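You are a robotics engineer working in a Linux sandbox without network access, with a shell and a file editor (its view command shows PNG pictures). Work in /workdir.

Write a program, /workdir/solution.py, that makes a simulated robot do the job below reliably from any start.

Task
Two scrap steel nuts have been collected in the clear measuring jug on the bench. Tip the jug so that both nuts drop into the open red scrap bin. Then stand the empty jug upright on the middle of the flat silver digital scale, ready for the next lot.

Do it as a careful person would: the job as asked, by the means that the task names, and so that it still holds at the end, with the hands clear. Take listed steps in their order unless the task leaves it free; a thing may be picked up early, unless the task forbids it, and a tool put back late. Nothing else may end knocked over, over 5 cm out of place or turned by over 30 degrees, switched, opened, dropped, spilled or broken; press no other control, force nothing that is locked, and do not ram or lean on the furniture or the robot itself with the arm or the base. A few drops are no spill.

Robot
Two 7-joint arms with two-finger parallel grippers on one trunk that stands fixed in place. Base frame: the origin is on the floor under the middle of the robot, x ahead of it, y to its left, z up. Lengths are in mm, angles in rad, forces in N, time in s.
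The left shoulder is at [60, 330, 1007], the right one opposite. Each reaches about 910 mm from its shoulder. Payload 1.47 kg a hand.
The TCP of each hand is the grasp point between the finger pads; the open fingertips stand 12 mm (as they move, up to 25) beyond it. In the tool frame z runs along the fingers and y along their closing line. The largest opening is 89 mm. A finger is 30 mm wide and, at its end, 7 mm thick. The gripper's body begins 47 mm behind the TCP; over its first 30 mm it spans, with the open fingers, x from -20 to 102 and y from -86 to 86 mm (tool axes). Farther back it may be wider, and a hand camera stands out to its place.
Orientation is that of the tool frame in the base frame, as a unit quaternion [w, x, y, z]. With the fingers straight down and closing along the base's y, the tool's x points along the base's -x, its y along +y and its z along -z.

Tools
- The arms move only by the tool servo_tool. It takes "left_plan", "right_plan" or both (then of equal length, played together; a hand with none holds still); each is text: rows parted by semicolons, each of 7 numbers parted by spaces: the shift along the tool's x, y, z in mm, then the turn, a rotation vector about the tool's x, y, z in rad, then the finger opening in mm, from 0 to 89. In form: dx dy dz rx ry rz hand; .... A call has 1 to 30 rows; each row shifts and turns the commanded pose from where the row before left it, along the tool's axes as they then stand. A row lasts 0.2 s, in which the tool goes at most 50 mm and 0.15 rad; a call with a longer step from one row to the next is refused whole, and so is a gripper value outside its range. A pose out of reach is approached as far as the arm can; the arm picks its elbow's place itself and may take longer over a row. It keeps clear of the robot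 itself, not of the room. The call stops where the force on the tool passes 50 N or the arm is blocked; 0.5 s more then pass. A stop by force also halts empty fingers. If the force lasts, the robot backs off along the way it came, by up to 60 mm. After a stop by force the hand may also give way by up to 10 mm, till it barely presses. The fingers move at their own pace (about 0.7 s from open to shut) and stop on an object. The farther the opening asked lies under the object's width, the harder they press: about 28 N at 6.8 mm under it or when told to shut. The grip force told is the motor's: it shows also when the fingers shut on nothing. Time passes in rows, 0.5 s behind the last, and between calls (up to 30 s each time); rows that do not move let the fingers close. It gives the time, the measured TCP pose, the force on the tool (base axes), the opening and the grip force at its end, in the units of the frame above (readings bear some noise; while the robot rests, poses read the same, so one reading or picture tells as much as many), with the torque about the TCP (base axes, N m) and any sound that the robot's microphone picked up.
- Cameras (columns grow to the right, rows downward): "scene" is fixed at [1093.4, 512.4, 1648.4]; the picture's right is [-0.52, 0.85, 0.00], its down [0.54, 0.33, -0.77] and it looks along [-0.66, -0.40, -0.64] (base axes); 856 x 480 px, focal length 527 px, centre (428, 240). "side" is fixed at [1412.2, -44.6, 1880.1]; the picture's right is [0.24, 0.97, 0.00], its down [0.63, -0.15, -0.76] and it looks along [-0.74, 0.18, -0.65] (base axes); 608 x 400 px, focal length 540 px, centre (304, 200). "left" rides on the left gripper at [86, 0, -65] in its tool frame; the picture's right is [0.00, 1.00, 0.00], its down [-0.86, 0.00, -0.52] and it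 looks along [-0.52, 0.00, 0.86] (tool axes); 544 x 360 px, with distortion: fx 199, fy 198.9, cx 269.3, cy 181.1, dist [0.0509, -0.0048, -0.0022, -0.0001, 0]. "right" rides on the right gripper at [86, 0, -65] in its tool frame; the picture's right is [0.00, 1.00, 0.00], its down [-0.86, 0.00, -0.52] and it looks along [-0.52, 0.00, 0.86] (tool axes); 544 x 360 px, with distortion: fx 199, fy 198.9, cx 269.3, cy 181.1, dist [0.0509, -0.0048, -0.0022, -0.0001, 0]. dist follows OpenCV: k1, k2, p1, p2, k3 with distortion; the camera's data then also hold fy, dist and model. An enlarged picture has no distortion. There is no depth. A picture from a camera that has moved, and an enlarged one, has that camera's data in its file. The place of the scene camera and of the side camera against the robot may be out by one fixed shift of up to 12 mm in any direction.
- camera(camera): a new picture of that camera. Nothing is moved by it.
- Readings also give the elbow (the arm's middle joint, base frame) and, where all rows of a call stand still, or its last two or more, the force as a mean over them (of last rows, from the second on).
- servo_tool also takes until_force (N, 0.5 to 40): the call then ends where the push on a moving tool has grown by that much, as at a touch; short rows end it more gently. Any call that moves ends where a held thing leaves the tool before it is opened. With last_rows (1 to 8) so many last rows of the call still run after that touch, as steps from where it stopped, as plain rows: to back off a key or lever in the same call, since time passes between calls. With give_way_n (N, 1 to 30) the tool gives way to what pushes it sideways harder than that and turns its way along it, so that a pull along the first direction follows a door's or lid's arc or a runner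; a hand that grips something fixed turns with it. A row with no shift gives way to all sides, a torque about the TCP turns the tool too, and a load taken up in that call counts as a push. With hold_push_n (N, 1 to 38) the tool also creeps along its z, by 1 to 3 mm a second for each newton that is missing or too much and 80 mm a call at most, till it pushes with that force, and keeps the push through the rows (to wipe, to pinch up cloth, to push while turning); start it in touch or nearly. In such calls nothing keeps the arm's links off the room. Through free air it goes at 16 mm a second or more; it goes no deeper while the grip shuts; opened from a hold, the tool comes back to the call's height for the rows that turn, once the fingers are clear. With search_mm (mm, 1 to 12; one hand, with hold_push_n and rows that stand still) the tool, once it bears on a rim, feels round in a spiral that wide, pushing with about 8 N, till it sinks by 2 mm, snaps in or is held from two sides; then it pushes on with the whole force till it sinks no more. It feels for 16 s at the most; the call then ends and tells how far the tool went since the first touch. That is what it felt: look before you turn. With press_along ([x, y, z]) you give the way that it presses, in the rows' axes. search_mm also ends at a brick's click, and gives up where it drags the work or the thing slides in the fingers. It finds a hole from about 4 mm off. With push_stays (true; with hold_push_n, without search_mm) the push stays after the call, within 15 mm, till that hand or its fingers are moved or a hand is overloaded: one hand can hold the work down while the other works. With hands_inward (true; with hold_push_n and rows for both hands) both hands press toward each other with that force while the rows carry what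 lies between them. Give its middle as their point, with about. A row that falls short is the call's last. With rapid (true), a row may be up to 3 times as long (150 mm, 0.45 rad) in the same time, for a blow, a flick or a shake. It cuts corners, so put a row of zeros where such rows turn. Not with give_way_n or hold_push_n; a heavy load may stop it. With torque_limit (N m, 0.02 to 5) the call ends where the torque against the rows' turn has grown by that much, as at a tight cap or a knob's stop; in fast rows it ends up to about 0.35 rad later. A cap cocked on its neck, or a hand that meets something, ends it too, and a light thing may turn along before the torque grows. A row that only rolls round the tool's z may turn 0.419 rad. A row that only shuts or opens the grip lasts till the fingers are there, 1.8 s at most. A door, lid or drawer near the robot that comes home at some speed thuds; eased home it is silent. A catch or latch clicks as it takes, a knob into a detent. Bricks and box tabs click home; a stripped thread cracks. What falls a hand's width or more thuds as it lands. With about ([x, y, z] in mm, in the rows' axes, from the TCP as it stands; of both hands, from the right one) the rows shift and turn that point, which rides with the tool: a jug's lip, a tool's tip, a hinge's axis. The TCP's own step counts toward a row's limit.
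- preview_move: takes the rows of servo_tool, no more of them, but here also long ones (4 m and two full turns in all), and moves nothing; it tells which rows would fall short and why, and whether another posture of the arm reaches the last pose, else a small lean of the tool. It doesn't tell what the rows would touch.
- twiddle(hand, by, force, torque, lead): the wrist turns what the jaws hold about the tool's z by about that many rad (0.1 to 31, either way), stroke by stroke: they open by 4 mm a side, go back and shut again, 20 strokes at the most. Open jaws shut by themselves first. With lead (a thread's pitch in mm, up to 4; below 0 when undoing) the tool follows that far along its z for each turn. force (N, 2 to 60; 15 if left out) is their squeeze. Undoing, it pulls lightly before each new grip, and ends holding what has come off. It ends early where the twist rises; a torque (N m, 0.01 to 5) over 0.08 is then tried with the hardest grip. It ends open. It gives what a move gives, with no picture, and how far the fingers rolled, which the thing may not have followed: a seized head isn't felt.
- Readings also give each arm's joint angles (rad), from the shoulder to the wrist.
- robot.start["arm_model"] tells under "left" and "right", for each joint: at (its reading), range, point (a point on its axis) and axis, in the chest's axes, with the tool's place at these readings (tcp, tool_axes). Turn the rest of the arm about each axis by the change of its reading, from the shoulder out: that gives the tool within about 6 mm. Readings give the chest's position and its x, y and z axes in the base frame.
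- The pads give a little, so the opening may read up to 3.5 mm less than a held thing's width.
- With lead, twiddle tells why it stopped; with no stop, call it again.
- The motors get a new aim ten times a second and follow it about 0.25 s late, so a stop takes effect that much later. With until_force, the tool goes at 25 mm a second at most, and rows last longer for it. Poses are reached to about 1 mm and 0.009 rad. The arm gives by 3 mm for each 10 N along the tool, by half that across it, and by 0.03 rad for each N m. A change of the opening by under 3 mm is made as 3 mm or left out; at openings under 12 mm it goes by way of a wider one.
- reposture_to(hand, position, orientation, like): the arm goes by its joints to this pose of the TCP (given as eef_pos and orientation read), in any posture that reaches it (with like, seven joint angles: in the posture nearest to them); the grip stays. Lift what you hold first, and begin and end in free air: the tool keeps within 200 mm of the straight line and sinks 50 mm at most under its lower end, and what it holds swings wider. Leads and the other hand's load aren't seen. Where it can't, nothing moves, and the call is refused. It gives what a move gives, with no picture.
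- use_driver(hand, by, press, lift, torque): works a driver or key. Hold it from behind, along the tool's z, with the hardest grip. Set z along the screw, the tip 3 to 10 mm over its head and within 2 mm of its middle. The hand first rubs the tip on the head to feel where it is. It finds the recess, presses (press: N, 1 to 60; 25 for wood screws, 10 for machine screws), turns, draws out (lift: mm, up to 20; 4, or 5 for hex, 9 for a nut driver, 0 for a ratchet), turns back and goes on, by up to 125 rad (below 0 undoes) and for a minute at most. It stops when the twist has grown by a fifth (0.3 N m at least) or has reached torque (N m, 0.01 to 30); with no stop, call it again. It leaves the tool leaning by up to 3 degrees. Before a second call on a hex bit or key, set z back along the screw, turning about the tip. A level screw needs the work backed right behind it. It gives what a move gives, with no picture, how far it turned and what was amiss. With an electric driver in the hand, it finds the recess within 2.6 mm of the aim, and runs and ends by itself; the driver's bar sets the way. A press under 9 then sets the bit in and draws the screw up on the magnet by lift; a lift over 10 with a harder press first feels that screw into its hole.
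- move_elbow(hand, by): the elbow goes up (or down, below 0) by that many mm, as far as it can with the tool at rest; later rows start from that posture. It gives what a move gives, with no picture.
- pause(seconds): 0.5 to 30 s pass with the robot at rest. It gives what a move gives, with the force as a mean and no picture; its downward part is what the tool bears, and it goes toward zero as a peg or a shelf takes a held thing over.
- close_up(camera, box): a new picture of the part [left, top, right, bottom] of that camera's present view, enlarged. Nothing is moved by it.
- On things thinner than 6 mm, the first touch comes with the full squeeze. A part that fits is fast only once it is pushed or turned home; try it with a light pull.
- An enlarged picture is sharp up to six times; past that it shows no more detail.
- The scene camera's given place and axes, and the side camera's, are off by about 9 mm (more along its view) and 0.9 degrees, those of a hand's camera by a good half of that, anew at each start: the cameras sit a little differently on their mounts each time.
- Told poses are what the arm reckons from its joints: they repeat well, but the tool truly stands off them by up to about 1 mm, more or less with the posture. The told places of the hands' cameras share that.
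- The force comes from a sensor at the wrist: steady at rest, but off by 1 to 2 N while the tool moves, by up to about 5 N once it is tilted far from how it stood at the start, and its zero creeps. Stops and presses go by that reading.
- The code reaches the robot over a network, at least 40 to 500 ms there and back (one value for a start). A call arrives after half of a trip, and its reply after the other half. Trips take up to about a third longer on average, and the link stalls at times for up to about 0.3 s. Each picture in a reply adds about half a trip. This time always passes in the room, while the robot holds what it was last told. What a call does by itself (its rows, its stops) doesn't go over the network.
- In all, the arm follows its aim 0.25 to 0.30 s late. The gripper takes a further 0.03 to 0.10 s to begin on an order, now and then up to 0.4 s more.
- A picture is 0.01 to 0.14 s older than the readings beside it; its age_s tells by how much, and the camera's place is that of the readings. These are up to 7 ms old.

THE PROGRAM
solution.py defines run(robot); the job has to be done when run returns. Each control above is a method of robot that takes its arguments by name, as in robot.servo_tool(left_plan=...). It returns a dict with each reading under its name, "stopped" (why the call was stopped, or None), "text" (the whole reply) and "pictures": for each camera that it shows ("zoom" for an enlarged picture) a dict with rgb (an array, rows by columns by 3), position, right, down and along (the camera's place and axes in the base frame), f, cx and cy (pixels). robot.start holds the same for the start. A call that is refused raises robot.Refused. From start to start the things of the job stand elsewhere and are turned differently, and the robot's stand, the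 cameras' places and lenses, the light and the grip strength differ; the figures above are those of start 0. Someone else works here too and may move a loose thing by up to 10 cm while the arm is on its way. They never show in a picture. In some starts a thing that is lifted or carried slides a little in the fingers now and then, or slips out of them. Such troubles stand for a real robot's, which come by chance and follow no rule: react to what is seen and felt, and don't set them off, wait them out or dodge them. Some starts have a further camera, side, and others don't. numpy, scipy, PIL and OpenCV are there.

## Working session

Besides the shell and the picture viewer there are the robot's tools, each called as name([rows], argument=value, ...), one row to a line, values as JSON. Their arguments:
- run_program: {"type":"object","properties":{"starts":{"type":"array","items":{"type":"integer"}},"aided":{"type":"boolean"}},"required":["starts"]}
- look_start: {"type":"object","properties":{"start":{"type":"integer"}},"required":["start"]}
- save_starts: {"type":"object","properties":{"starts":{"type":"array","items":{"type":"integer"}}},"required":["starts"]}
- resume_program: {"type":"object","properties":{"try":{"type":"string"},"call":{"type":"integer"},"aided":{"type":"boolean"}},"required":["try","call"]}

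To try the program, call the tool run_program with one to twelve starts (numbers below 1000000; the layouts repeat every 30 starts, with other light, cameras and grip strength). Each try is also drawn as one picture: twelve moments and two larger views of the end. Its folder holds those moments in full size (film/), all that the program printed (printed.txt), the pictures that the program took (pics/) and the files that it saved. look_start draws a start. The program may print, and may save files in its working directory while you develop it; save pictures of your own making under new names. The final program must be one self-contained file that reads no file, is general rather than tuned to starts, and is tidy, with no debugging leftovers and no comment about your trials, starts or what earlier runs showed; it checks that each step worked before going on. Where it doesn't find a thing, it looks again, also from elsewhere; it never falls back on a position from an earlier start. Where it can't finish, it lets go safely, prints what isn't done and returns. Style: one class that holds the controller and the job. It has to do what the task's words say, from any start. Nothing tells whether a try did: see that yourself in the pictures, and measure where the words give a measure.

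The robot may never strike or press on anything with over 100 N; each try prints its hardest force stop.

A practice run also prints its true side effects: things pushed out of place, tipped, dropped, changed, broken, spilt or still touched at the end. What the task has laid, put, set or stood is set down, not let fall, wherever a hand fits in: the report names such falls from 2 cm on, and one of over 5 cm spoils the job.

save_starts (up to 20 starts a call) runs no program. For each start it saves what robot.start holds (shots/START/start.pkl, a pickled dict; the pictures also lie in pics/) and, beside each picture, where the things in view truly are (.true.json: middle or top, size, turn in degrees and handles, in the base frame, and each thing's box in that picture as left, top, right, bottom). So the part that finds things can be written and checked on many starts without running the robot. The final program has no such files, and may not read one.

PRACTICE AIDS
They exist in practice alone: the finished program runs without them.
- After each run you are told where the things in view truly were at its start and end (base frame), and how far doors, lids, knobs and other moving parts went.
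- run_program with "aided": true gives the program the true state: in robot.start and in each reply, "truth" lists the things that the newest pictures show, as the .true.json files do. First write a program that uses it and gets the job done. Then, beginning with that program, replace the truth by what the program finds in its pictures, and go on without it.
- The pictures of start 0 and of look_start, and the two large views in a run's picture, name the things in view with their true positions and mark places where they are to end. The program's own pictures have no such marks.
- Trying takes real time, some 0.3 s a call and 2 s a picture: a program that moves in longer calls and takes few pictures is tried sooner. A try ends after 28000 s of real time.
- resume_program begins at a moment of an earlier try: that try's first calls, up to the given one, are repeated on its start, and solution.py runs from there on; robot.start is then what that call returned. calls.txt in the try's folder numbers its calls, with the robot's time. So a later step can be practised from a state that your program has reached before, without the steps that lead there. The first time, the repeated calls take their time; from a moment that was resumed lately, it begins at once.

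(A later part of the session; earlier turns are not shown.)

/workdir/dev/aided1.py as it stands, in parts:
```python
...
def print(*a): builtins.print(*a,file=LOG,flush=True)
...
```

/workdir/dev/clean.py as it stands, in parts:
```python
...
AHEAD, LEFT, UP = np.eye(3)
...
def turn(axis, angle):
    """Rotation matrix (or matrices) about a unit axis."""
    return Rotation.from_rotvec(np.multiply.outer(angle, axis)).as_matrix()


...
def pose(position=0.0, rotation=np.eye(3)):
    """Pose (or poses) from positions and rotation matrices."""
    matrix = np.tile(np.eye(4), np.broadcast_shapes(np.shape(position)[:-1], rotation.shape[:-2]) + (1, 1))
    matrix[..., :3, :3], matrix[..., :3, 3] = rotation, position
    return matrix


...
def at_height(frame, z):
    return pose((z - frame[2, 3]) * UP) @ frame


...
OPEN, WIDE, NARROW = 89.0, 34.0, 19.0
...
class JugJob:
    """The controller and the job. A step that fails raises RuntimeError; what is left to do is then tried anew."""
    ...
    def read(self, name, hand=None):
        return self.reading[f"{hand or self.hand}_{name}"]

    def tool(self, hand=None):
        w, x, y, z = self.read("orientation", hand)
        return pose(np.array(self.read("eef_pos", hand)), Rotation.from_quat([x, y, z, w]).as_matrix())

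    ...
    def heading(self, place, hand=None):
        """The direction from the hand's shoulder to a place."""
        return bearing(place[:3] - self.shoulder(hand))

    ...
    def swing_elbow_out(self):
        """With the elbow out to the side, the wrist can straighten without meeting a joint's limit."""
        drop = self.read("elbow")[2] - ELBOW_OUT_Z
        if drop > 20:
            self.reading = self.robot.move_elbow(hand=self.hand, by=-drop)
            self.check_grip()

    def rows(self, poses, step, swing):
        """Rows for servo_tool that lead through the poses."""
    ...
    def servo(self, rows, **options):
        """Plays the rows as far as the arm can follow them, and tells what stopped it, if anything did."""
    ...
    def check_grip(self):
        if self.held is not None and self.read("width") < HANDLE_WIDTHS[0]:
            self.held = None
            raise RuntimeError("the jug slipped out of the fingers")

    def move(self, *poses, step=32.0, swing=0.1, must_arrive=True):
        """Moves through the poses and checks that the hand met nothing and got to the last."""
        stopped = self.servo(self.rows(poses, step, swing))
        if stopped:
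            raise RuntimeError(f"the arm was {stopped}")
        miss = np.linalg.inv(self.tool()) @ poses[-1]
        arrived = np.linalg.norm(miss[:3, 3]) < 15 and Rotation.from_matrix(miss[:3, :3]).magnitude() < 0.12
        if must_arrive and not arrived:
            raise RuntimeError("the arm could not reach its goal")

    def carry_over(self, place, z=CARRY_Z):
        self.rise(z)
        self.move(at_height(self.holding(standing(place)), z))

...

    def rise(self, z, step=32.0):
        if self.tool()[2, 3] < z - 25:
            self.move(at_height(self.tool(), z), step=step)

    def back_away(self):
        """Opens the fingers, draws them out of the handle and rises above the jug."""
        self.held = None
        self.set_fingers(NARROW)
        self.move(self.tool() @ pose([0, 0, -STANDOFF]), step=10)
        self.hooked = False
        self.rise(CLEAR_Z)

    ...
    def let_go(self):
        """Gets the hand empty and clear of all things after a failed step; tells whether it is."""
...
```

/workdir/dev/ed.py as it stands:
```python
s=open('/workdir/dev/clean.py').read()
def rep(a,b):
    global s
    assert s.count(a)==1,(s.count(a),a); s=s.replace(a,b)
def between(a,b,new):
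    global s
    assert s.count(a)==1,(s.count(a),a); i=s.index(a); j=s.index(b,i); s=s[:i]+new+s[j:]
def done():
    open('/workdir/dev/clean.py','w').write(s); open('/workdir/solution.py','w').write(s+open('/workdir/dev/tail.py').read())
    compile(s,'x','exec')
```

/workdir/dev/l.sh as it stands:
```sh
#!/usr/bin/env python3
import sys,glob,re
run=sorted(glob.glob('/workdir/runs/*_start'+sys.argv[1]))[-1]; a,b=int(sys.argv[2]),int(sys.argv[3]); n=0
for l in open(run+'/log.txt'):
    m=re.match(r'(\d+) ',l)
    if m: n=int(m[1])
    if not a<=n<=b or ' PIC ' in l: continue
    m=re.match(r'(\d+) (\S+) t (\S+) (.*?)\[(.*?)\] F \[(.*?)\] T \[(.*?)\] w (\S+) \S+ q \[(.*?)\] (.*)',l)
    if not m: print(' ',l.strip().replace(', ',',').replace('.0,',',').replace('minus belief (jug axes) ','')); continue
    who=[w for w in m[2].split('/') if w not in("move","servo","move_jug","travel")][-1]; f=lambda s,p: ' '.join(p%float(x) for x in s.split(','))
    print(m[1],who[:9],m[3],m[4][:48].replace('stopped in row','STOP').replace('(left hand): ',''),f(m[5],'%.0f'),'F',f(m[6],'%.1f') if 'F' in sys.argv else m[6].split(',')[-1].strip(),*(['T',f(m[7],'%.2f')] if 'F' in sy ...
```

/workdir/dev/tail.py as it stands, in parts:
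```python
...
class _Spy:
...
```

```bash
cd /workdir; cat runs/039_start165/calls.txt | tr '\n' ';'; ls -d runs/*_start{15,45,75,105,135}; cp solution.py /tmp/final.py; cat > solution.py <<'E'
def run(robot):
    print('\n'.join(l for l in robot.start['text'].split('\n') if l.startswith('left')))
E
```

```text
1 4.1 s reposture_to;2 4.2 s camera;3 5.5 s close_up;4 8.7 s close_up;5 11.8 s close_up;6 13.6 s close_up;7 14.4 s close_up;8 15.3 s close_up;9 16.4 s close_up;10 21.3 s reposture_to;11 21.4 s camera;12 22.8 s close_up;13 23.8 s close_up;14 27.6 s reposture_to;15 29.3 s reposture_to;16 29.4 s camera;17 30.3 s close_up;18 31.8 s reposture_to;19 31.9 s camera;20 32.7 s close_up;21 37.7 s reposture_to;22 39.9 s servo_tool;23 40.0 s camera;24 42.1 s servo_tool;25 42.2 s camera;26 45.1 s servo_tool;27 46.1 s servo_tool;28 47.9 s servo_tool;29 49.0 s servo_tool;30 52.2 s servo_tool;31 54.1 s move_elbow;32 54.2 s camera;33 55.7 s close_up;34 59.0 s servo_tool;35 60.1 s servo_tool;36 63.1 s servo_tool;37 69.8 s servo_tool;38 75.5 s servo_tool;39 76.5 s servo_tool;40 78.9 s servo_tool;41 81.6 s servo_tool;42 82.7 s servo_tool;43 83.6 s servo_tool;44 84.4 s servo_tool;runs/010_start105
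runs/019_start105
runs/023_start135
runs/024_start135
runs/025_start135ls: cannot access 'runs/*_start15': No such file or directory
ls: cannot access 'runs/*_start45': No such file or directory
ls: cannot access 'runs/*_start75': No such file or directory
```

View /workdir/runs/039_start165/film.png

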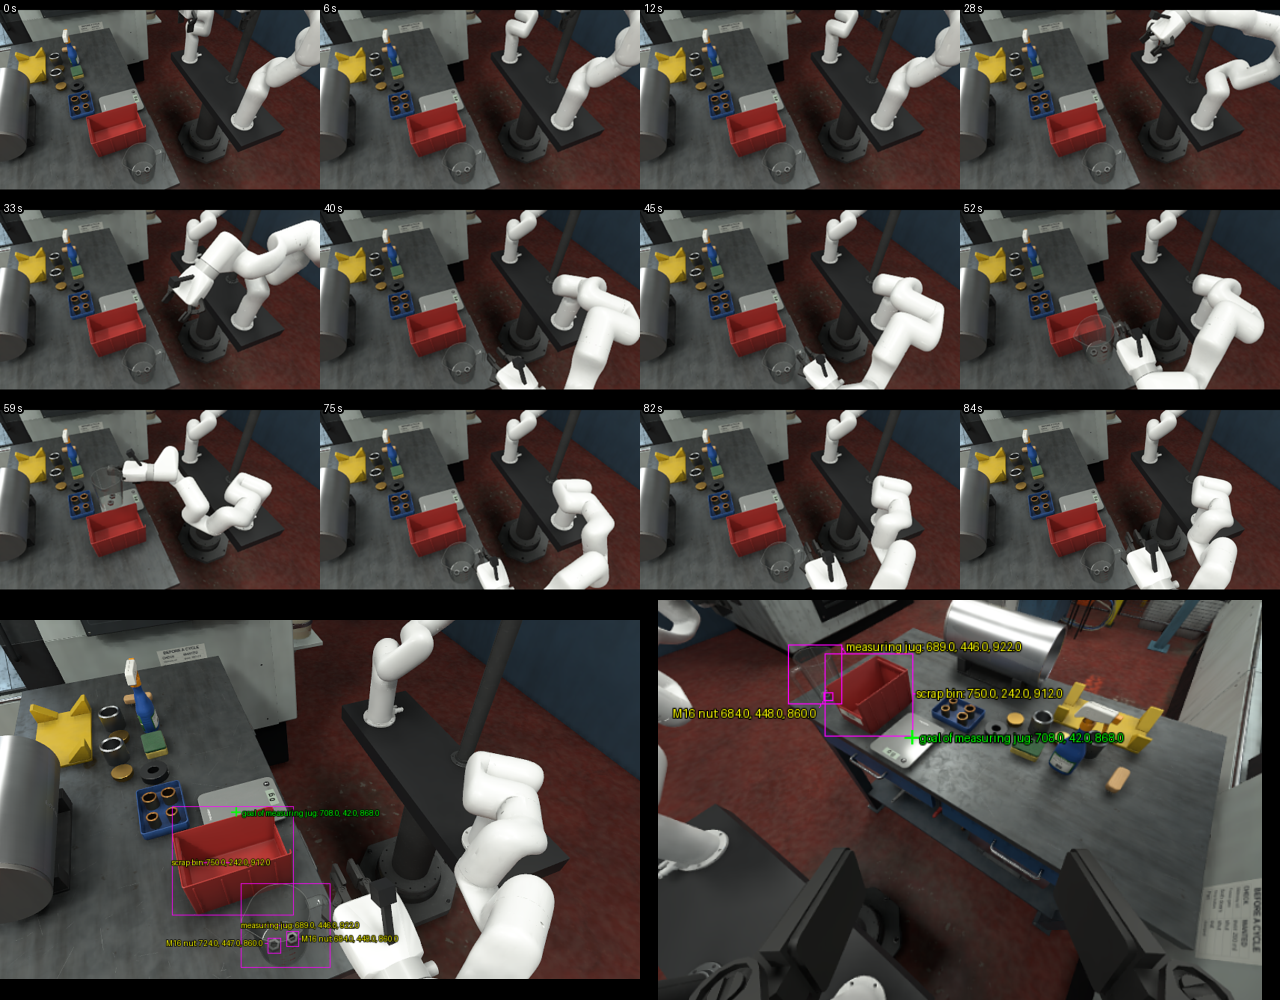

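resume_program(try="039_start165", call=30)

```text
start 165: the program ran to its end; ended at 52 s after 0 calls; force stops 0; side effects: jug is still touched; picture: runs/040_start165/film.png
truly, at the start (base frame, mm): measuring jug middle [685.0, 452.0, 922.0], turned 180.0 degrees; scrap bin middle [750.0, 242.0, 912.0], turned -90.0 degrees; M16 nut middle [680.0, 452.0, 860.0], turned -90.0 degrees; M16 nut middle [720.0, 452.0, 860.0], turned -90.0 degrees; kitchen scale pan top [708.0, 42.0, 868.0], turned -90.0 degrees
truly, at the end (base frame, mm): measuring jug middle [687.0, 448.0, 1093.0], turned -180.0 degrees; scrap bin middle [750.0, 242.0, 912.0], turned -90.0 degrees; M16 nut middle [681.0, 447.0, 1031.0], turned -90.0 degrees; M16 nut middle [721.0, 448.0, 1031.0], turned -90.0 degrees; kitchen scale pan top [708.0, 42.0, 868.0], turned -90.0 degrees
truly, parts that move: kitchen scale tare button slides from 0 (shut) to 2 (open) mm: -0 at the start, -0 to -0 on the way, -0 at the end; left bench drawer slides from 0 (shut) to 400 (open) mm: 0 at the start, 0 to 0 on the way, 0 at the end
left_eef_pos: [605.8, 451.3, 1117.4]
left_orientation: [-0.491, -0.486, 0.514, -0.51]
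left_wrist_force: [0.1, 1.2, -2.5]
left_torque: [-0.01, 0.21, -0.01]
left_width: 9.6
left_grip_force: 28.2
left_joint angles: [-0.836, 0.852, 0.353, 1.037, 1.14, 2.08, -1.937]
left_elbow: [242.9, 506.2, 1162.9]
left joints allow a turn about the tool's z of: [1.047, -4.887]
```

resume_program(try="039_start165", call=31)

```text
start 165: the program ran to its end; ended at 54 s after 0 calls; force stops 0; side effects: jug is still touched; picture: runs/041_start165/film.png
truly, at the start (base frame, mm): measuring jug middle [685.0, 452.0, 922.0], turned 180.0 degrees; scrap bin middle [750.0, 242.0, 912.0], turned -90.0 degrees; M16 nut middle [680.0, 452.0, 860.0], turned -90.0 degrees; M16 nut middle [720.0, 452.0, 860.0], turned -90.0 degrees; kitchen scale pan top [708.0, 42.0, 868.0], turned -90.0 degrees
truly, at the end (base frame, mm): measuring jug middle [688.0, 434.0, 1084.0], turned 179.0 degrees; scrap bin middle [750.0, 242.0, 912.0], turned -90.0 degrees; M16 nut middle [681.0, 433.0, 1022.0], turned -91.0 degrees; M16 nut middle [721.0, 432.0, 1021.0], turned -92.0 degrees; kitchen scale pan top [708.0, 42.0, 868.0], turned -90.0 degrees
left_eef_pos: [606.8, 440.9, 1109.0]
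left_orientation: [-0.505, -0.484, 0.516, -0.495]
left_wrist_force: [1.9, -4.0, -3.6]
left_torque: [0.13, 0.33, -0.15]
left_width: 9.6
left_grip_force: 28.2
left_joint angles: [-1.178, 1.183, 1.265, 1.089, 0.468, 1.777, -1.667]
left_elbow: [212.9, 566.2, 1102.9]
```

resume_program(try="039_start165", call=34)

```text
start 165: the program ran to its end; ended at 59 s after 0 calls; force stops 0; side effects: jug is still touched; picture: runs/042_start165/film.png
truly, at the start (base frame, mm): measuring jug middle [685.0, 452.0, 922.0], turned 180.0 degrees; scrap bin middle [750.0, 242.0, 912.0], turned -90.0 degrees; M16 nut middle [680.0, 452.0, 860.0], turned -90.0 degrees; M16 nut middle [720.0, 452.0, 860.0], turned -90.0 degrees; kitchen scale pan top [708.0, 42.0, 868.0], turned -90.0 degrees
truly, at the end (base frame, mm): measuring jug middle [733.0, 164.0, 1106.0], turned -112.0 degrees; scrap bin middle [750.0, 242.0, 912.0], turned -90.0 degrees; M16 nut middle [732.0, 153.0, 1044.0], turned -23.0 degrees; M16 nut middle [747.0, 190.0, 1044.0], turned -23.0 degrees; kitchen scale pan top [708.0, 42.0, 868.0], turned -90.0 degrees; kitchen scale middle [690.0, 42.0, 859.0], turned -90.0 degrees; kitchen scale tare button middle [604.0, -13.0, 869.0], slid to -0.0 (shut 0.0, open 2.0); small bronze bush middle [870.0, 12.0, 871.0], turned -90.0 degrees; large bronze bush middle [870.0, -63.0, 871.0], turned -50.0 degrees; small bronze bush middle [920.0, 12.0, 871.0], turned -70.0 degrees; blue bush tray middle [895.0, -28.0, 865.0], turned -90.0 degrees; large bronze bush middle [920.0, -63.0, 871.0], turned -30.0 degrees; left bench drawer middle [747.0, 167.0, 734.0], slid to 0.0 (shut 0.0, open 400.0); ring gauge middle [900.0, -188.0, 862.0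], turned -90.0 degrees
truly, parts that move: kitchen scale tare button slides from 0 (shut) to 2 (open) mm: -0 at the start, -0 to -0 on the way, -0 at the end; left bench drawer slides from 0 (shut) to 400 (open) mm: 0 at the start, 0 to 0 on the way, 0 at the end
left_eef_pos: [698.9, 90.5, 1129.0]
left_orientation: [0.123, 0.679, -0.159, 0.706]
left_wrist_force: [0.0, 0.7, -2.7]
left_torque: [-0.21, 0.02, -0.1]
left_width: 9.6
left_grip_force: 28.2
left_joint angles: [-0.538, 1.531, 1.904, 1.983, 0.298, -1.087, -1.941]
left_elbow: [335.9, 437.2, 1035.9]
left joints allow a turn about the tool's z of: [5.585, -5.76]
```

resume_program(try="039_start165", call=41)

```text
start 165: the program ran to its end; ended at 82 s after 0 calls; force stops 0; side effects: none; picture: runs/043_start165/film.png
truly, at the start (base frame, mm): measuring jug middle [685.0, 452.0, 922.0], turned 180.0 degrees; scrap bin middle [750.0, 242.0, 912.0], turned -90.0 degrees; M16 nut middle [680.0, 452.0, 860.0], turned -90.0 degrees; M16 nut middle [720.0, 452.0, 860.0], turned -90.0 degrees; kitchen scale pan top [708.0, 42.0, 868.0], turned -90.0 degrees
truly, at the end (base frame, mm): measuring jug middle [689.0, 446.0, 922.0], turned 180.0 degrees; scrap bin middle [750.0, 242.0, 912.0], turned -90.0 degrees; M16 nut middle [684.0, 448.0, 860.0], turned -90.0 degrees; M16 nut middle [724.0, 447.0, 860.0], turned -90.0 degrees; kitchen scale pan top [708.0, 42.0, 868.0], turned -90.0 degrees
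truly, parts that move: kitchen scale tare button slides from 0 (shut) to 2 (open) mm: -0 at the start, -0 to -0 on the way, -0 at the end; left bench drawer slides from 0 (shut) to 400 (open) mm: 0 at the start, 0 to 0 on the way, 0 at the end
left_eef_pos: [605.9, 520.2, 1101.6]
left_orientation: [0.488, 0.481, -0.512, 0.517]
left_wrist_force: [0.0, 1.4, -0.1]
left_torque: [0.0, 0.0, 0.01]
left_width: 18.8
left_grip_force: 0.1
left_joint angles: [-0.862, 1.433, 1.473, 0.284, 0.215, 2.147, -1.496]
left_elbow: [288.9, 517.2, 1041.9]
left hand out of reach, approached as far as the arm can: row 6 (row 6: the arm is stretched; short by 20.0 mm and 0.0 rad)
left joints allow a turn about the tool's z of: [1.571, -4.538]
```

```bash
cd /workdir; dev/l.sh 135 14 45 | grep -v '= '
```

```text
15 overlook 33.2   490 467 1162 F -0.1 w 88.8 q 0.4 -0.7 -0.5 2.4 -0.7 0.7 0.5 e412,1256 
18 approach_ 39.2   580 524 1180 F -0.5 w 88.8 q -1.0 0.7 0.2 1.2 1.3 2.0 -1.9 e502,1209 
19 approach_ 40.9   578 523 1056 F -0.2 w 33.6 q -0.9 0.7 0.2 1.3 1.2 2.0 -2.2 e515,1187 
21 approach_ 43.7   587 521 946 F -0.4 w 33.6 q -0.9 0.9 0.2 1.3 1.1 1.9 -2.3 e533,1141 
23 take_jug 47.2   602 457 947 F -0.1 w 33.6 q -0.8 0.8 0.2 1.5 1.2 1.8 -2.4 e510,1167 
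24 set_finge 48.6   602 457 947 F -0.2 w 18.9 q -0.8 0.8 0.2 1.5 1.2 1.8 -2.4 e510,1167 
25 take_jug 50.4   605 449 947 F -0.2 w 18.9 q -0.8 1.1 0.2 1.1 1.0 2.0 -2.2 e517,1109 
26 set_finge 51.8   605 449 946 F -0.3 w 9.7 q -0.8 1.1 0.2 1.1 1.0 2.0 -2.2 e517,1109 
27 rise 55.2   603 449 1117 F -2.8 w 9.7 q -0.8 0.8 0.3 1.1 1.1 2.1 -2.0 e503,1167 
28 swing_elb 57.3   603 449 1117 F -2.8 w 9.7 q -1.2 1.2 1.4 1.1 0.3 1.7 -1.6 e579,1089 
31 empty_jug 62.9   669 84 1115 F -2.7 w 9.7 q -0.7 1.6 1.9 2.1 0.4 -1.0 -2.0 e471,1028 
34 weigh 66.9   669 85 1116 F -2.5 w 9.7 q -0.7 1.6 1.9 2.1 0.4 -1.0 -2.0 e471,1029 
35 tip 71.7   731 186 1163 F -2.5 w 9.7 q -0.6 1.8 2.4 1.8 0.8 -0.9 -1.2 e464,984 
36 tip 75.7   778 260 1164 F -2.0 w 9.7 q -0.6 1.7 2.5 1.4 1.1 -0.9 -1.1 e467,999 thud
37 tip 81.7   668 86 1117 F -1.9 w 9.7 q -0.7 1.4 1.9 2.1 0.4 -0.9 -1.8 e479,1055 
38 weigh 83.5   669 86 1117 F -1.8 w 9.7 q -0.7 1.4 1.9 2.1 0.4 -0.9 -1.8 e479,1055 
39 carry_ove 85.9   587 -106 1118 F -1.8 w 9.7 q -0.2 1.4 1.8 2.0 0.3 -1.1 -1.8 e348,1064 
42 carry_ove 89.5   660 -34 1117 F -1.6 w 9.7 q -0.3 1.4 1.8 1.9 0.3 -1.0 -1.8 e378,1067 
45 set_down 98.6   662 -33 985 F -1.4 w 9.7 q -0.4 1.7 1.6 2.0 -0.1 -1.0 -1.7 e384,972 
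```

```bash
cd /workdir/dev; cp clean.py clean_039.py; cat > /tmp/p.py <<'E'
exec(open('/workdir/dev/ed.py').read())
rep('''            self.reading = self.robot.move_elbow(hand=self.hand, by=-drop)
            self.check_grip()
''','''            self.robot.move_elbow(hand=self.hand, by=-drop)
            self.reading = self.robot.pause(seconds=0.5)  # the hand sways with the elbow and has to settle
            self.check_grip()
''')
between('    def move(self, *poses','    def carry_over(','''    def miss(self, goal):
        """How far the hand is from a pose, with a turn counted by what it does a hand's length away."""
        error = np.linalg.inv(self.tool()) @ goal
        return max(np.linalg.norm(error[:3, 3]), 125 * Rotation.from_matrix(error[:3, :3]).magnitude())

    def move(self, *poses, step=32.0, swing=0.1, must_arrive=True):
        """Moves through the poses, with a second go at what is left of the way if the hand falls short."""
        for _ in range(2):
            stopped = self.servo(self.rows(poses, step, swing))
            if stopped:
                raise RuntimeError(f"the arm was {stopped}")
            if self.miss(poses[-1]) < 15 or not must_arrive:
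                return
            poses = poses[np.argmin([self.miss(goal) for goal in poses]):]
        raise RuntimeError("the arm could not reach its goal")

''')
between('    def rise(self, z','    def back_away(','''    def rise(self, z, step=32.0):
        """Lifts the hand straight up to a height, or also toward its shoulder where the arm is too short for that."""
        for inward in (0, 70):
            if self.tool()[2, 3] < z - 25:
                draw_in = pose(-inward * turn(UP, self.heading(self.tool()[:3, 3])) @ AHEAD)
                self.move(draw_in @ at_height(self.tool(), z), step=step, must_arrive=inward > 0)

''')
done()
E
python3 /tmp/p.py; cd ..; cat > dev/tail_stuck.py <<'E'

def run(robot):
    spy = _Spy(robot); spy.job = job = JugJob(spy)
    job.hand, job.free_hand, job.side, job.opening = 'left', 'right', 1, NARROW
    job.places = dict(jug=np.array([700,452,850,0.]), bin=np.array([750,242,850,np.pi]), scale=np.array([708,42,868,0.]))
    print('let go:', job.let_go())
    job.run()
E
cat dev/clean.py dev/tail.py dev/tail_stuck.py > solution.py; grep -h swing_elb runs/02[4-7]_*/log.txt runs/038*/log.txt -B1 | grep -v '^--' | sed -E 's/.*t [0-9.]+ +\[([^]]*)\].*/\1/' | tr -d ',' | paste - - | awk '{print int(sqrt(($1-$4)^2+($2-$5)^2+($3-$6)^2)+.5)}' | sort -n | uniq -c
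```

```text
     19 0
     30 1
```

resume_program(try="039_start165", call=41)

```text
start 165: the program ran to its end; ended at 168 s after 51 calls; force stops 0; side effects: none; picture: runs/044_start165/film.png
truly, at the start (base frame, mm): measuring jug middle [685.0, 452.0, 922.0], turned 180.0 degrees; scrap bin middle [750.0, 242.0, 912.0], turned -90.0 degrees; M16 nut middle [680.0, 452.0, 860.0], turned -90.0 degrees; M16 nut middle [720.0, 452.0, 860.0], turned -90.0 degrees; kitchen scale pan top [708.0, 42.0, 868.0], turned -90.0 degrees
truly, at the end (base frame, mm): measuring jug middle [692.0, 36.0, 940.0], turned -123.0 degrees; scrap bin middle [750.0, 242.0, 912.0], turned -90.0 degrees; M16 nut middle [787.0, 298.0, 860.0], turned 22.0 degrees; M16 nut middle [781.0, 272.0, 867.0], turned -125.0 degrees; kitchen scale pan top [708.0, 42.0, 868.0], turned -90.0 degrees; kitchen scale middle [690.0, 42.0, 859.0], turned -90.0 degrees; kitchen scale tare button middle [604.0, -13.0, 869.0], slid to -0.0 (shut 0.0, open 2.0); small bronze bush middle [870.0, 12.0, 871.0], turned -90.0 degrees; small bronze bush middle [920.0, 12.0, 871.0], turned -70.0 degrees; left bench drawer middle [747.0, 167.0, 734.0], slid to 0.0 (shut 0.0, open 400.0)
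truly, parts that move: left bench drawer slides from 0 (shut) to 400 (open) mm: 0 at the start, 0 to 0 on the way, 0 at the end; kitchen scale tare button slides from 0 (shut) to 2 (open) mm: -0 at the start, -0 to -0 on the way, -0 at the end
let go: True
Both nuts lie in the bin.
The jug stands on the scale.
```

```bash
cd /workdir; dev/l.sh 165 1 60 | grep -v '= '; cat dev/clean.py dev/tail.py > solution.py
```

```text
1 rise 82.6   604 518 1127 F -0.6 w 18.8 q -0.9 1.4 1.5 0.4 0.2 2.1 -1.5 e526,1054 
2 rise 84.9   538 495 1180 F -0.4 w 18.8 q -1.4 1.2 1.5 1.2 0.4 1.8 -1.5 e593,1114 
3 overlook 88.2   558 425 1170 F -0.6 w 18.8 q -0.3 -0.4 0.1 2.2 0.1 0.6 -0.1 e304,1295 
4 set_finge 89.9   558 425 1170 F -0.3 w 88.8 q -0.3 -0.4 0.1 2.2 0.1 0.6 -0.1 e303,1295 
7 approach_ 95.2   596 524 1179 F -0.1 w 88.8 q -0.9 0.7 0.3 1.1 1.3 2.0 -1.9 e508,1197 
8 approach_ 97.5   596 525 1057 F -0.3 w 33.6 q -0.9 0.8 0.2 1.2 1.2 2.0 -2.1 e520,1173 
10 approach_ 99.8   588 519 945 F -0.3 w 33.6 q -0.9 0.9 0.2 1.3 1.1 1.9 -2.3 e535,1139 
12 take_jug 102.7   608 451 947 F -0.2 w 33.6 q -0.8 0.8 0.2 1.5 1.2 1.8 -2.4 e509,1166 
13 set_finge 103.8   608 452 947 F -0.4 w 18.4 q -0.8 0.8 0.2 1.5 1.2 1.8 -2.4 e509,1166 
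14 take_jug 105.4   609 443 947 F -0.5 w 18.4 q -0.8 1.1 0.3 1.1 1.0 2.0 -2.2 e516,1109 
15 set_finge 106.5   610 444 947 F -0.1 w 9.6 q -0.8 1.1 0.3 1.1 1.0 2.0 -2.2 e516,1109 
16 rise 109.7   610 443 1117 F -2.6 w 9.6 q -0.8 0.8 0.4 1.1 1.1 2.1 -1.9 e503,1165 
17 swing_elb 111.6   609 444 1118 F -1.7 w 9.6 q -1.2 1.3 1.4 1.1 0.3 1.7 -1.6 e578,1086 
18 swing_elb 112.7   610 443 1116 F -2.2 w 9.6 q -1.2 1.3 1.4 1.1 0.3 1.7 -1.6 e578,1086 
21 aim_at_bi 117.2   677 73 1117 F -2.5 w 9.6 q -0.6 1.5 1.9 2.1 0.3 -1.1 -1.9 e443,1036 
24 weigh 120.3   677 73 1116 F -2.4 w 9.6 q -0.6 1.5 1.9 2.1 0.3 -1.1 -1.9 e441,1036 
25 tip 124.3   718 153 1159 F -2.5 w 9.6 q -0.5 1.8 2.3 1.9 0.6 -1.1 -1.2 e434,979 
26 aim_at_bi 125.2   718 153 1160 F -2.4 w 9.6 q -0.5 1.8 2.3 1.9 0.6 -1.1 -1.2 e433,979 
29 tip 131.7   770 260 1164 F -1.6 w 9.6 q -0.6 1.8 2.5 1.6 0.9 -0.9 -0.8 e468,985 thud, thud
30 tip 137.1   676 72 1117 F -1.2 w 9.6 q -0.6 1.3 1.7 2.1 0.3 -1.0 -1.6 e450,1095 
31 weigh 138.7   677 72 1117 F -1.7 w 9.6 q -0.6 1.3 1.7 2.1 0.3 -1.0 -1.6 e449,1095 
34 carry_ove 141.8   644 -30 1117 F -1.5 w 9.6 q -0.4 1.3 1.7 2.0 0.3 -1.0 -1.6 e388,1097 
37 lower 149.4   645 -30 989 F -1.7 w 9.6 q -0.4 1.6 1.5 2.0 -0.1 -1.1 -1.5 e393,1007 
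40 lower 152.8 STOP 8 the force on the t 644 -30 965 F -0.2 w 9.6 q -0.4 1.6 1.4 2.0 -0.1 -1.1 -1.5 e390,994 
41 set_finge 153.8   644 -30 965 F -0.1 w 18.8 q -0.4 1.6 1.4 2.0 -0.1 -1.1 -1.5 e390,994 
42 back_away 156.1   582 12 965 F -0.3 w 18.8 q -0.5 1.6 1.4 2.3 -0.1 -1.2 -1.5 e437,997 
43 rise 158.1   582 11 1180 F 0.0 w 18.8 q -0.6 1.2 1.9 2.2 0.5 -1.1 -1.6 e434,1139 
44 overlook 161.8   567 106 1188 F 0.2 w 18.8 q 0.1 -0.3 0.3 2.0 0.2 0.6 -0.1 e315,1302 
45 set_finge 163.2   567 105 1188 F -0.1 w 88.8 q 0.1 -0.3 0.3 2.0 0.2 0.6 -0.1 e315,1302 
49 overlook 166.8   706 248 1170 F -0.1 w 88.8 q -0.1 0.1 0.2 1.7 -0.0 0.6 0.0 e325,1296 
```

run_program(starts=[165,135,171])

```text
start 165: the program ran to its end; ended at 109 s after 65 calls; force stops 0; side effects: none; picture: runs/045_start165/film.png
truly, at the start (base frame, mm): measuring jug middle [685.0, 452.0, 922.0], turned 180.0 degrees; scrap bin middle [750.0, 242.0, 912.0], turned -90.0 degrees; M16 nut middle [680.0, 452.0, 860.0], turned -90.0 degrees; M16 nut middle [720.0, 452.0, 860.0], turned -90.0 degrees; kitchen scale pan top [708.0, 42.0, 868.0], turned -90.0 degrees
truly, at the end (base frame, mm): measuring jug middle [704.0, 30.0, 940.0], turned -123.0 degrees; scrap bin middle [750.0, 243.0, 912.0], turned -90.0 degrees; M16 nut middle [837.0, 210.0, 860.0], turned 175.0 degrees; M16 nut middle [778.0, 285.0, 866.0], turned -44.0 degrees; kitchen scale pan top [708.0, 42.0, 868.0], turned -90.0 degrees; kitchen scale middle [690.0, 42.0, 859.0], turned -90.0 degrees; small bronze bush middle [870.0, 12.0, 871.0], turned -90.0 degrees; kitchen scale tare button middle [604.0, -13.0, 869.0], slid to -0.0 (shut 0.0, open 2.0); small bronze bush middle [920.0, 12.0, 871.0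], turned -70.0 degrees; left bench drawer middle [747.0, 167.0, 734.0], slid to 0.0 (shut 0.0, open 400.0)
truly, parts that move: kitchen scale tare button slides from 0 (shut) to 2 (open) mm: -0 at the start, -0 to -0 on the way, -0 at the end; left bench drawer slides from 0 (shut) to 400 (open) mm: 0 at the start, 0 to 0 on the way, 0 at the end
Both nuts lie in the bin.
The jug stands on the scale.

start 135: the program ran to its end; ended at 122 s after 62 calls; force stops 0; side effects: none; picture: runs/045_start135/film.png
truly, at the start (base frame, mm): measuring jug middle [685.0, 452.0, 922.0], turned 180.0 degrees; scrap bin middle [750.0, 242.0, 912.0], turned -90.0 degrees; M16 nut middle [680.0, 452.0, 860.0], turned -90.0 degrees; M16 nut middle [720.0, 452.0, 860.0], turned -90.0 degrees; kitchen scale pan top [708.0, 42.0, 868.0], turned -90.0 degrees; kitchen scale tare button middle [604.0, -13.0, 869.0], slid to -0.0 (shut 0.0, open 2.0); kitchen scale middle [690.0, 42.0, 859.0], turned -90.0 degrees
truly, at the end (base frame, mm): measuring jug middle [703.0, 30.0, 940.0], turned -122.0 degrees; scrap bin middle [751.0, 243.0, 912.0], turned -90.0 degrees; M16 nut middle [823.0, 252.0, 860.0], turned 130.0 degrees; M16 nut middle [784.0, 268.0, 860.0], turned 133.0 degrees; kitchen scale pan top [708.0, 42.0, 868.0], turned -90.0 degrees; kitchen scale middle [690.0, 42.0, 859.0], turned -90.0 degrees; kitchen scale tare button middle [604.0, -13.0, 869.0], slid to -0.0 (shut 0.0, open 2.0); small bronze bush middle [870.0, 12.0, 871.0], turned -90.0 degrees; small bronze bush middle [920.0, 12.0, 871.0], turned -70.0 degrees; left bench drawer middle [747.0, 167.0, 734.0], slid to 0.0 (shut 0.0, open 400.0)
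truly, parts that move: kitchen scale tare button slides from 0 (shut) to 2 (open) mm: -0 at the start, -0 to -0 on the way, -0 at the end; left bench drawer slides from 0 (shut) to 400 (open) mm: 0 at the start, 0 to 0 on the way, 0 at the end
Both nuts lie in the bin.
The jug stands on the scale.

start 171: the program ran to its end; ended at 102 s after 62 calls; force stops 0; side effects: none; picture: runs/045_start171/film.png
truly, at the start (base frame, mm): measuring jug middle [685.0, 422.0, 922.0], turned 180.0 degrees; scrap bin middle [722.0, 254.0, 912.0], turned -101.0 degrees; M16 nut middle [680.0, 422.0, 860.0], turned -90.0 degrees; M16 nut middle [720.0, 422.0, 860.0], turned -90.0 degrees; kitchen scale pan top [708.0, 12.0, 868.0], turned -90.0 degrees
truly, at the end (base frame, mm): measuring jug middle [699.0, -1.0, 940.0], turned -127.0 degrees; scrap bin middle [722.0, 255.0, 912.0], turned -101.0 degrees; M16 nut middle [748.0, 307.0, 860.0], turned -67.0 degrees; M16 nut middle [771.0, 280.0, 860.0], turned 40.0 degrees; kitchen scale pan top [708.0, 12.0, 868.0], turned -90.0 degrees; kitchen scale middle [690.0, 12.0, 859.0], turned -90.0 degrees; kitchen scale tare button middle [604.0, -43.0, 869.0], slid to -0.0 (shut 0.0, open 2.0)
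truly, parts that move: kitchen scale tare button slides from 0 (shut) to 2 (open) mm: -0 at the start, -0 to -0 on the way, -0 at the end; left bench drawer slides from 0 (shut) to 400 (open) mm: 0 at the start, 0 to 0 on the way, 0 at the end
Both nuts lie in the bin.
The jug stands on the scale.
```

```bash
cd /workdir; cat > solution.py <<'E'
def run(robot):
    for r in (robot.start, robot.pause(seconds=0.5), robot.pause(seconds=0.5)):
        print(r['clock'], r['left_eef_pos'], r['left_wrist_force'], r['left_elbow'])
E
cat runs/039_start171/calls.txt | tr '\n' ';'
```

```text
1 4.2 s reposture_to;2 4.3 s camera;3 5.6 s close_up;4 8.6 s close_up;5 11.7 s close_up;6 14.9 s close_up;7 15.6 s close_up;8 18.9 s reposture_to;9 19.0 s camera;10 20.4 s close_up;11 24.1 s reposture_to;12 25.7 s reposture_to;13 25.8 s camera;14 26.8 s close_up;15 28.1 s reposture_to;16 28.2 s camera;17 29.0 s close_up;18 33.1 s reposture_to;19 34.7 s servo_tool;20 34.8 s camera;21 36.9 s servo_tool;22 37.0 s camera;23 39.7 s servo_tool;24 40.8 s servo_tool;25 42.4 s servo_tool;26 43.6 s servo_tool;27 46.8 s servo_tool;28 48.4 s move_elbow;29 48.5 s camera;30 49.8 s close_up;31 53.4 s servo_tool;32 53.5 s camera;33 54.5 s close_up;34 56.3 s pause;35 60.1 s servo_tool;36 61.0 s servo_tool;37 61.0 s camera;38 62.1 s close_up;39 66.9 s servo_tool;40 72.6 s servo_tool;41 74.2 s pause;42 74.2 s camera;43 75.3 s close_up;44 77.1 s servo_tool;45 77.2 s camera;46 78.2 s close_up;47 84.8 s servo_tool;48 84.9 s camera;49 85.8 s close_up;50 88.2 s servo_tool;51 89.3 s servo_tool;52 91.5 s servo_tool;53 93.6 s servo_tool;54 96.7 s reposture_to;55 97.9 s servo_tool;56 98.0 s camera;57 98.8 s close_up;58 99.8 s close_up;59 101.7 s reposture_to;60 101.8 s camera;61 102.9 s close_up;
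```

resume_program(try="039_start165", call=31)

```text
start 165: the program ran to its end; ended at 56 s after 2 calls; force stops 0; side effects: jug is still touched; picture: runs/046_start165/film.png
truly, at the start (base frame, mm): measuring jug middle [685.0, 452.0, 922.0], turned 180.0 degrees; scrap bin middle [750.0, 242.0, 912.0], turned -90.0 degrees; M16 nut middle [680.0, 452.0, 860.0], turned -90.0 degrees; M16 nut middle [720.0, 452.0, 860.0], turned -90.0 degrees; kitchen scale pan top [708.0, 42.0, 868.0], turned -90.0 degrees
truly, at the end (base frame, mm): measuring jug middle [687.0, 447.0, 1093.0], turned -180.0 degrees; scrap bin middle [750.0, 242.0, 912.0], turned -90.0 degrees; M16 nut middle [682.0, 446.0, 1031.0], turned -90.0 degrees; M16 nut middle [722.0, 446.0, 1032.0], turned -90.0 degrees; kitchen scale pan top [708.0, 42.0, 868.0], turned -90.0 degrees
54.1 [606.8, 440.9, 1109.0] [1.9, -4.0, -3.6] [212.9, 566.2, 1102.9]
55.2 [606.3, 451.0, 1117.7] [0.2, 1.1, -2.5] [203.0, 578.1, 1086.9]
56.3 [606.3, 450.9, 1117.7] [0.0, 1.1, -2.6] [203.0, 578.1, 1086.9]
```

View /workdir/runs/039_start171/film.png

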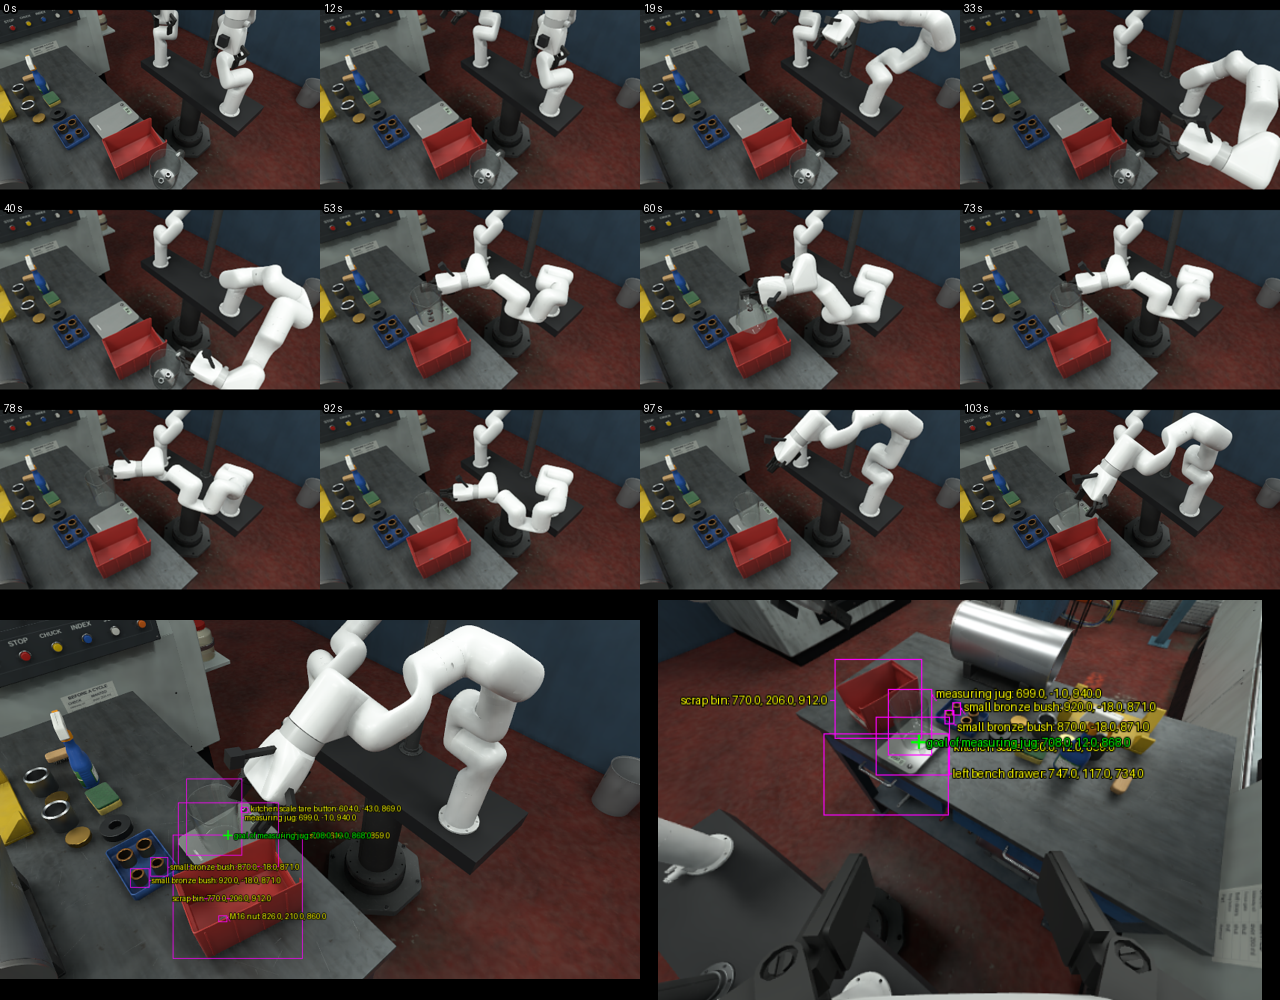

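```bash
cd /workdir; cp dev/clean.py solution.py; awk 'length>120' solution.py; wc -l solution.py
```

```text
817 solution.py
```

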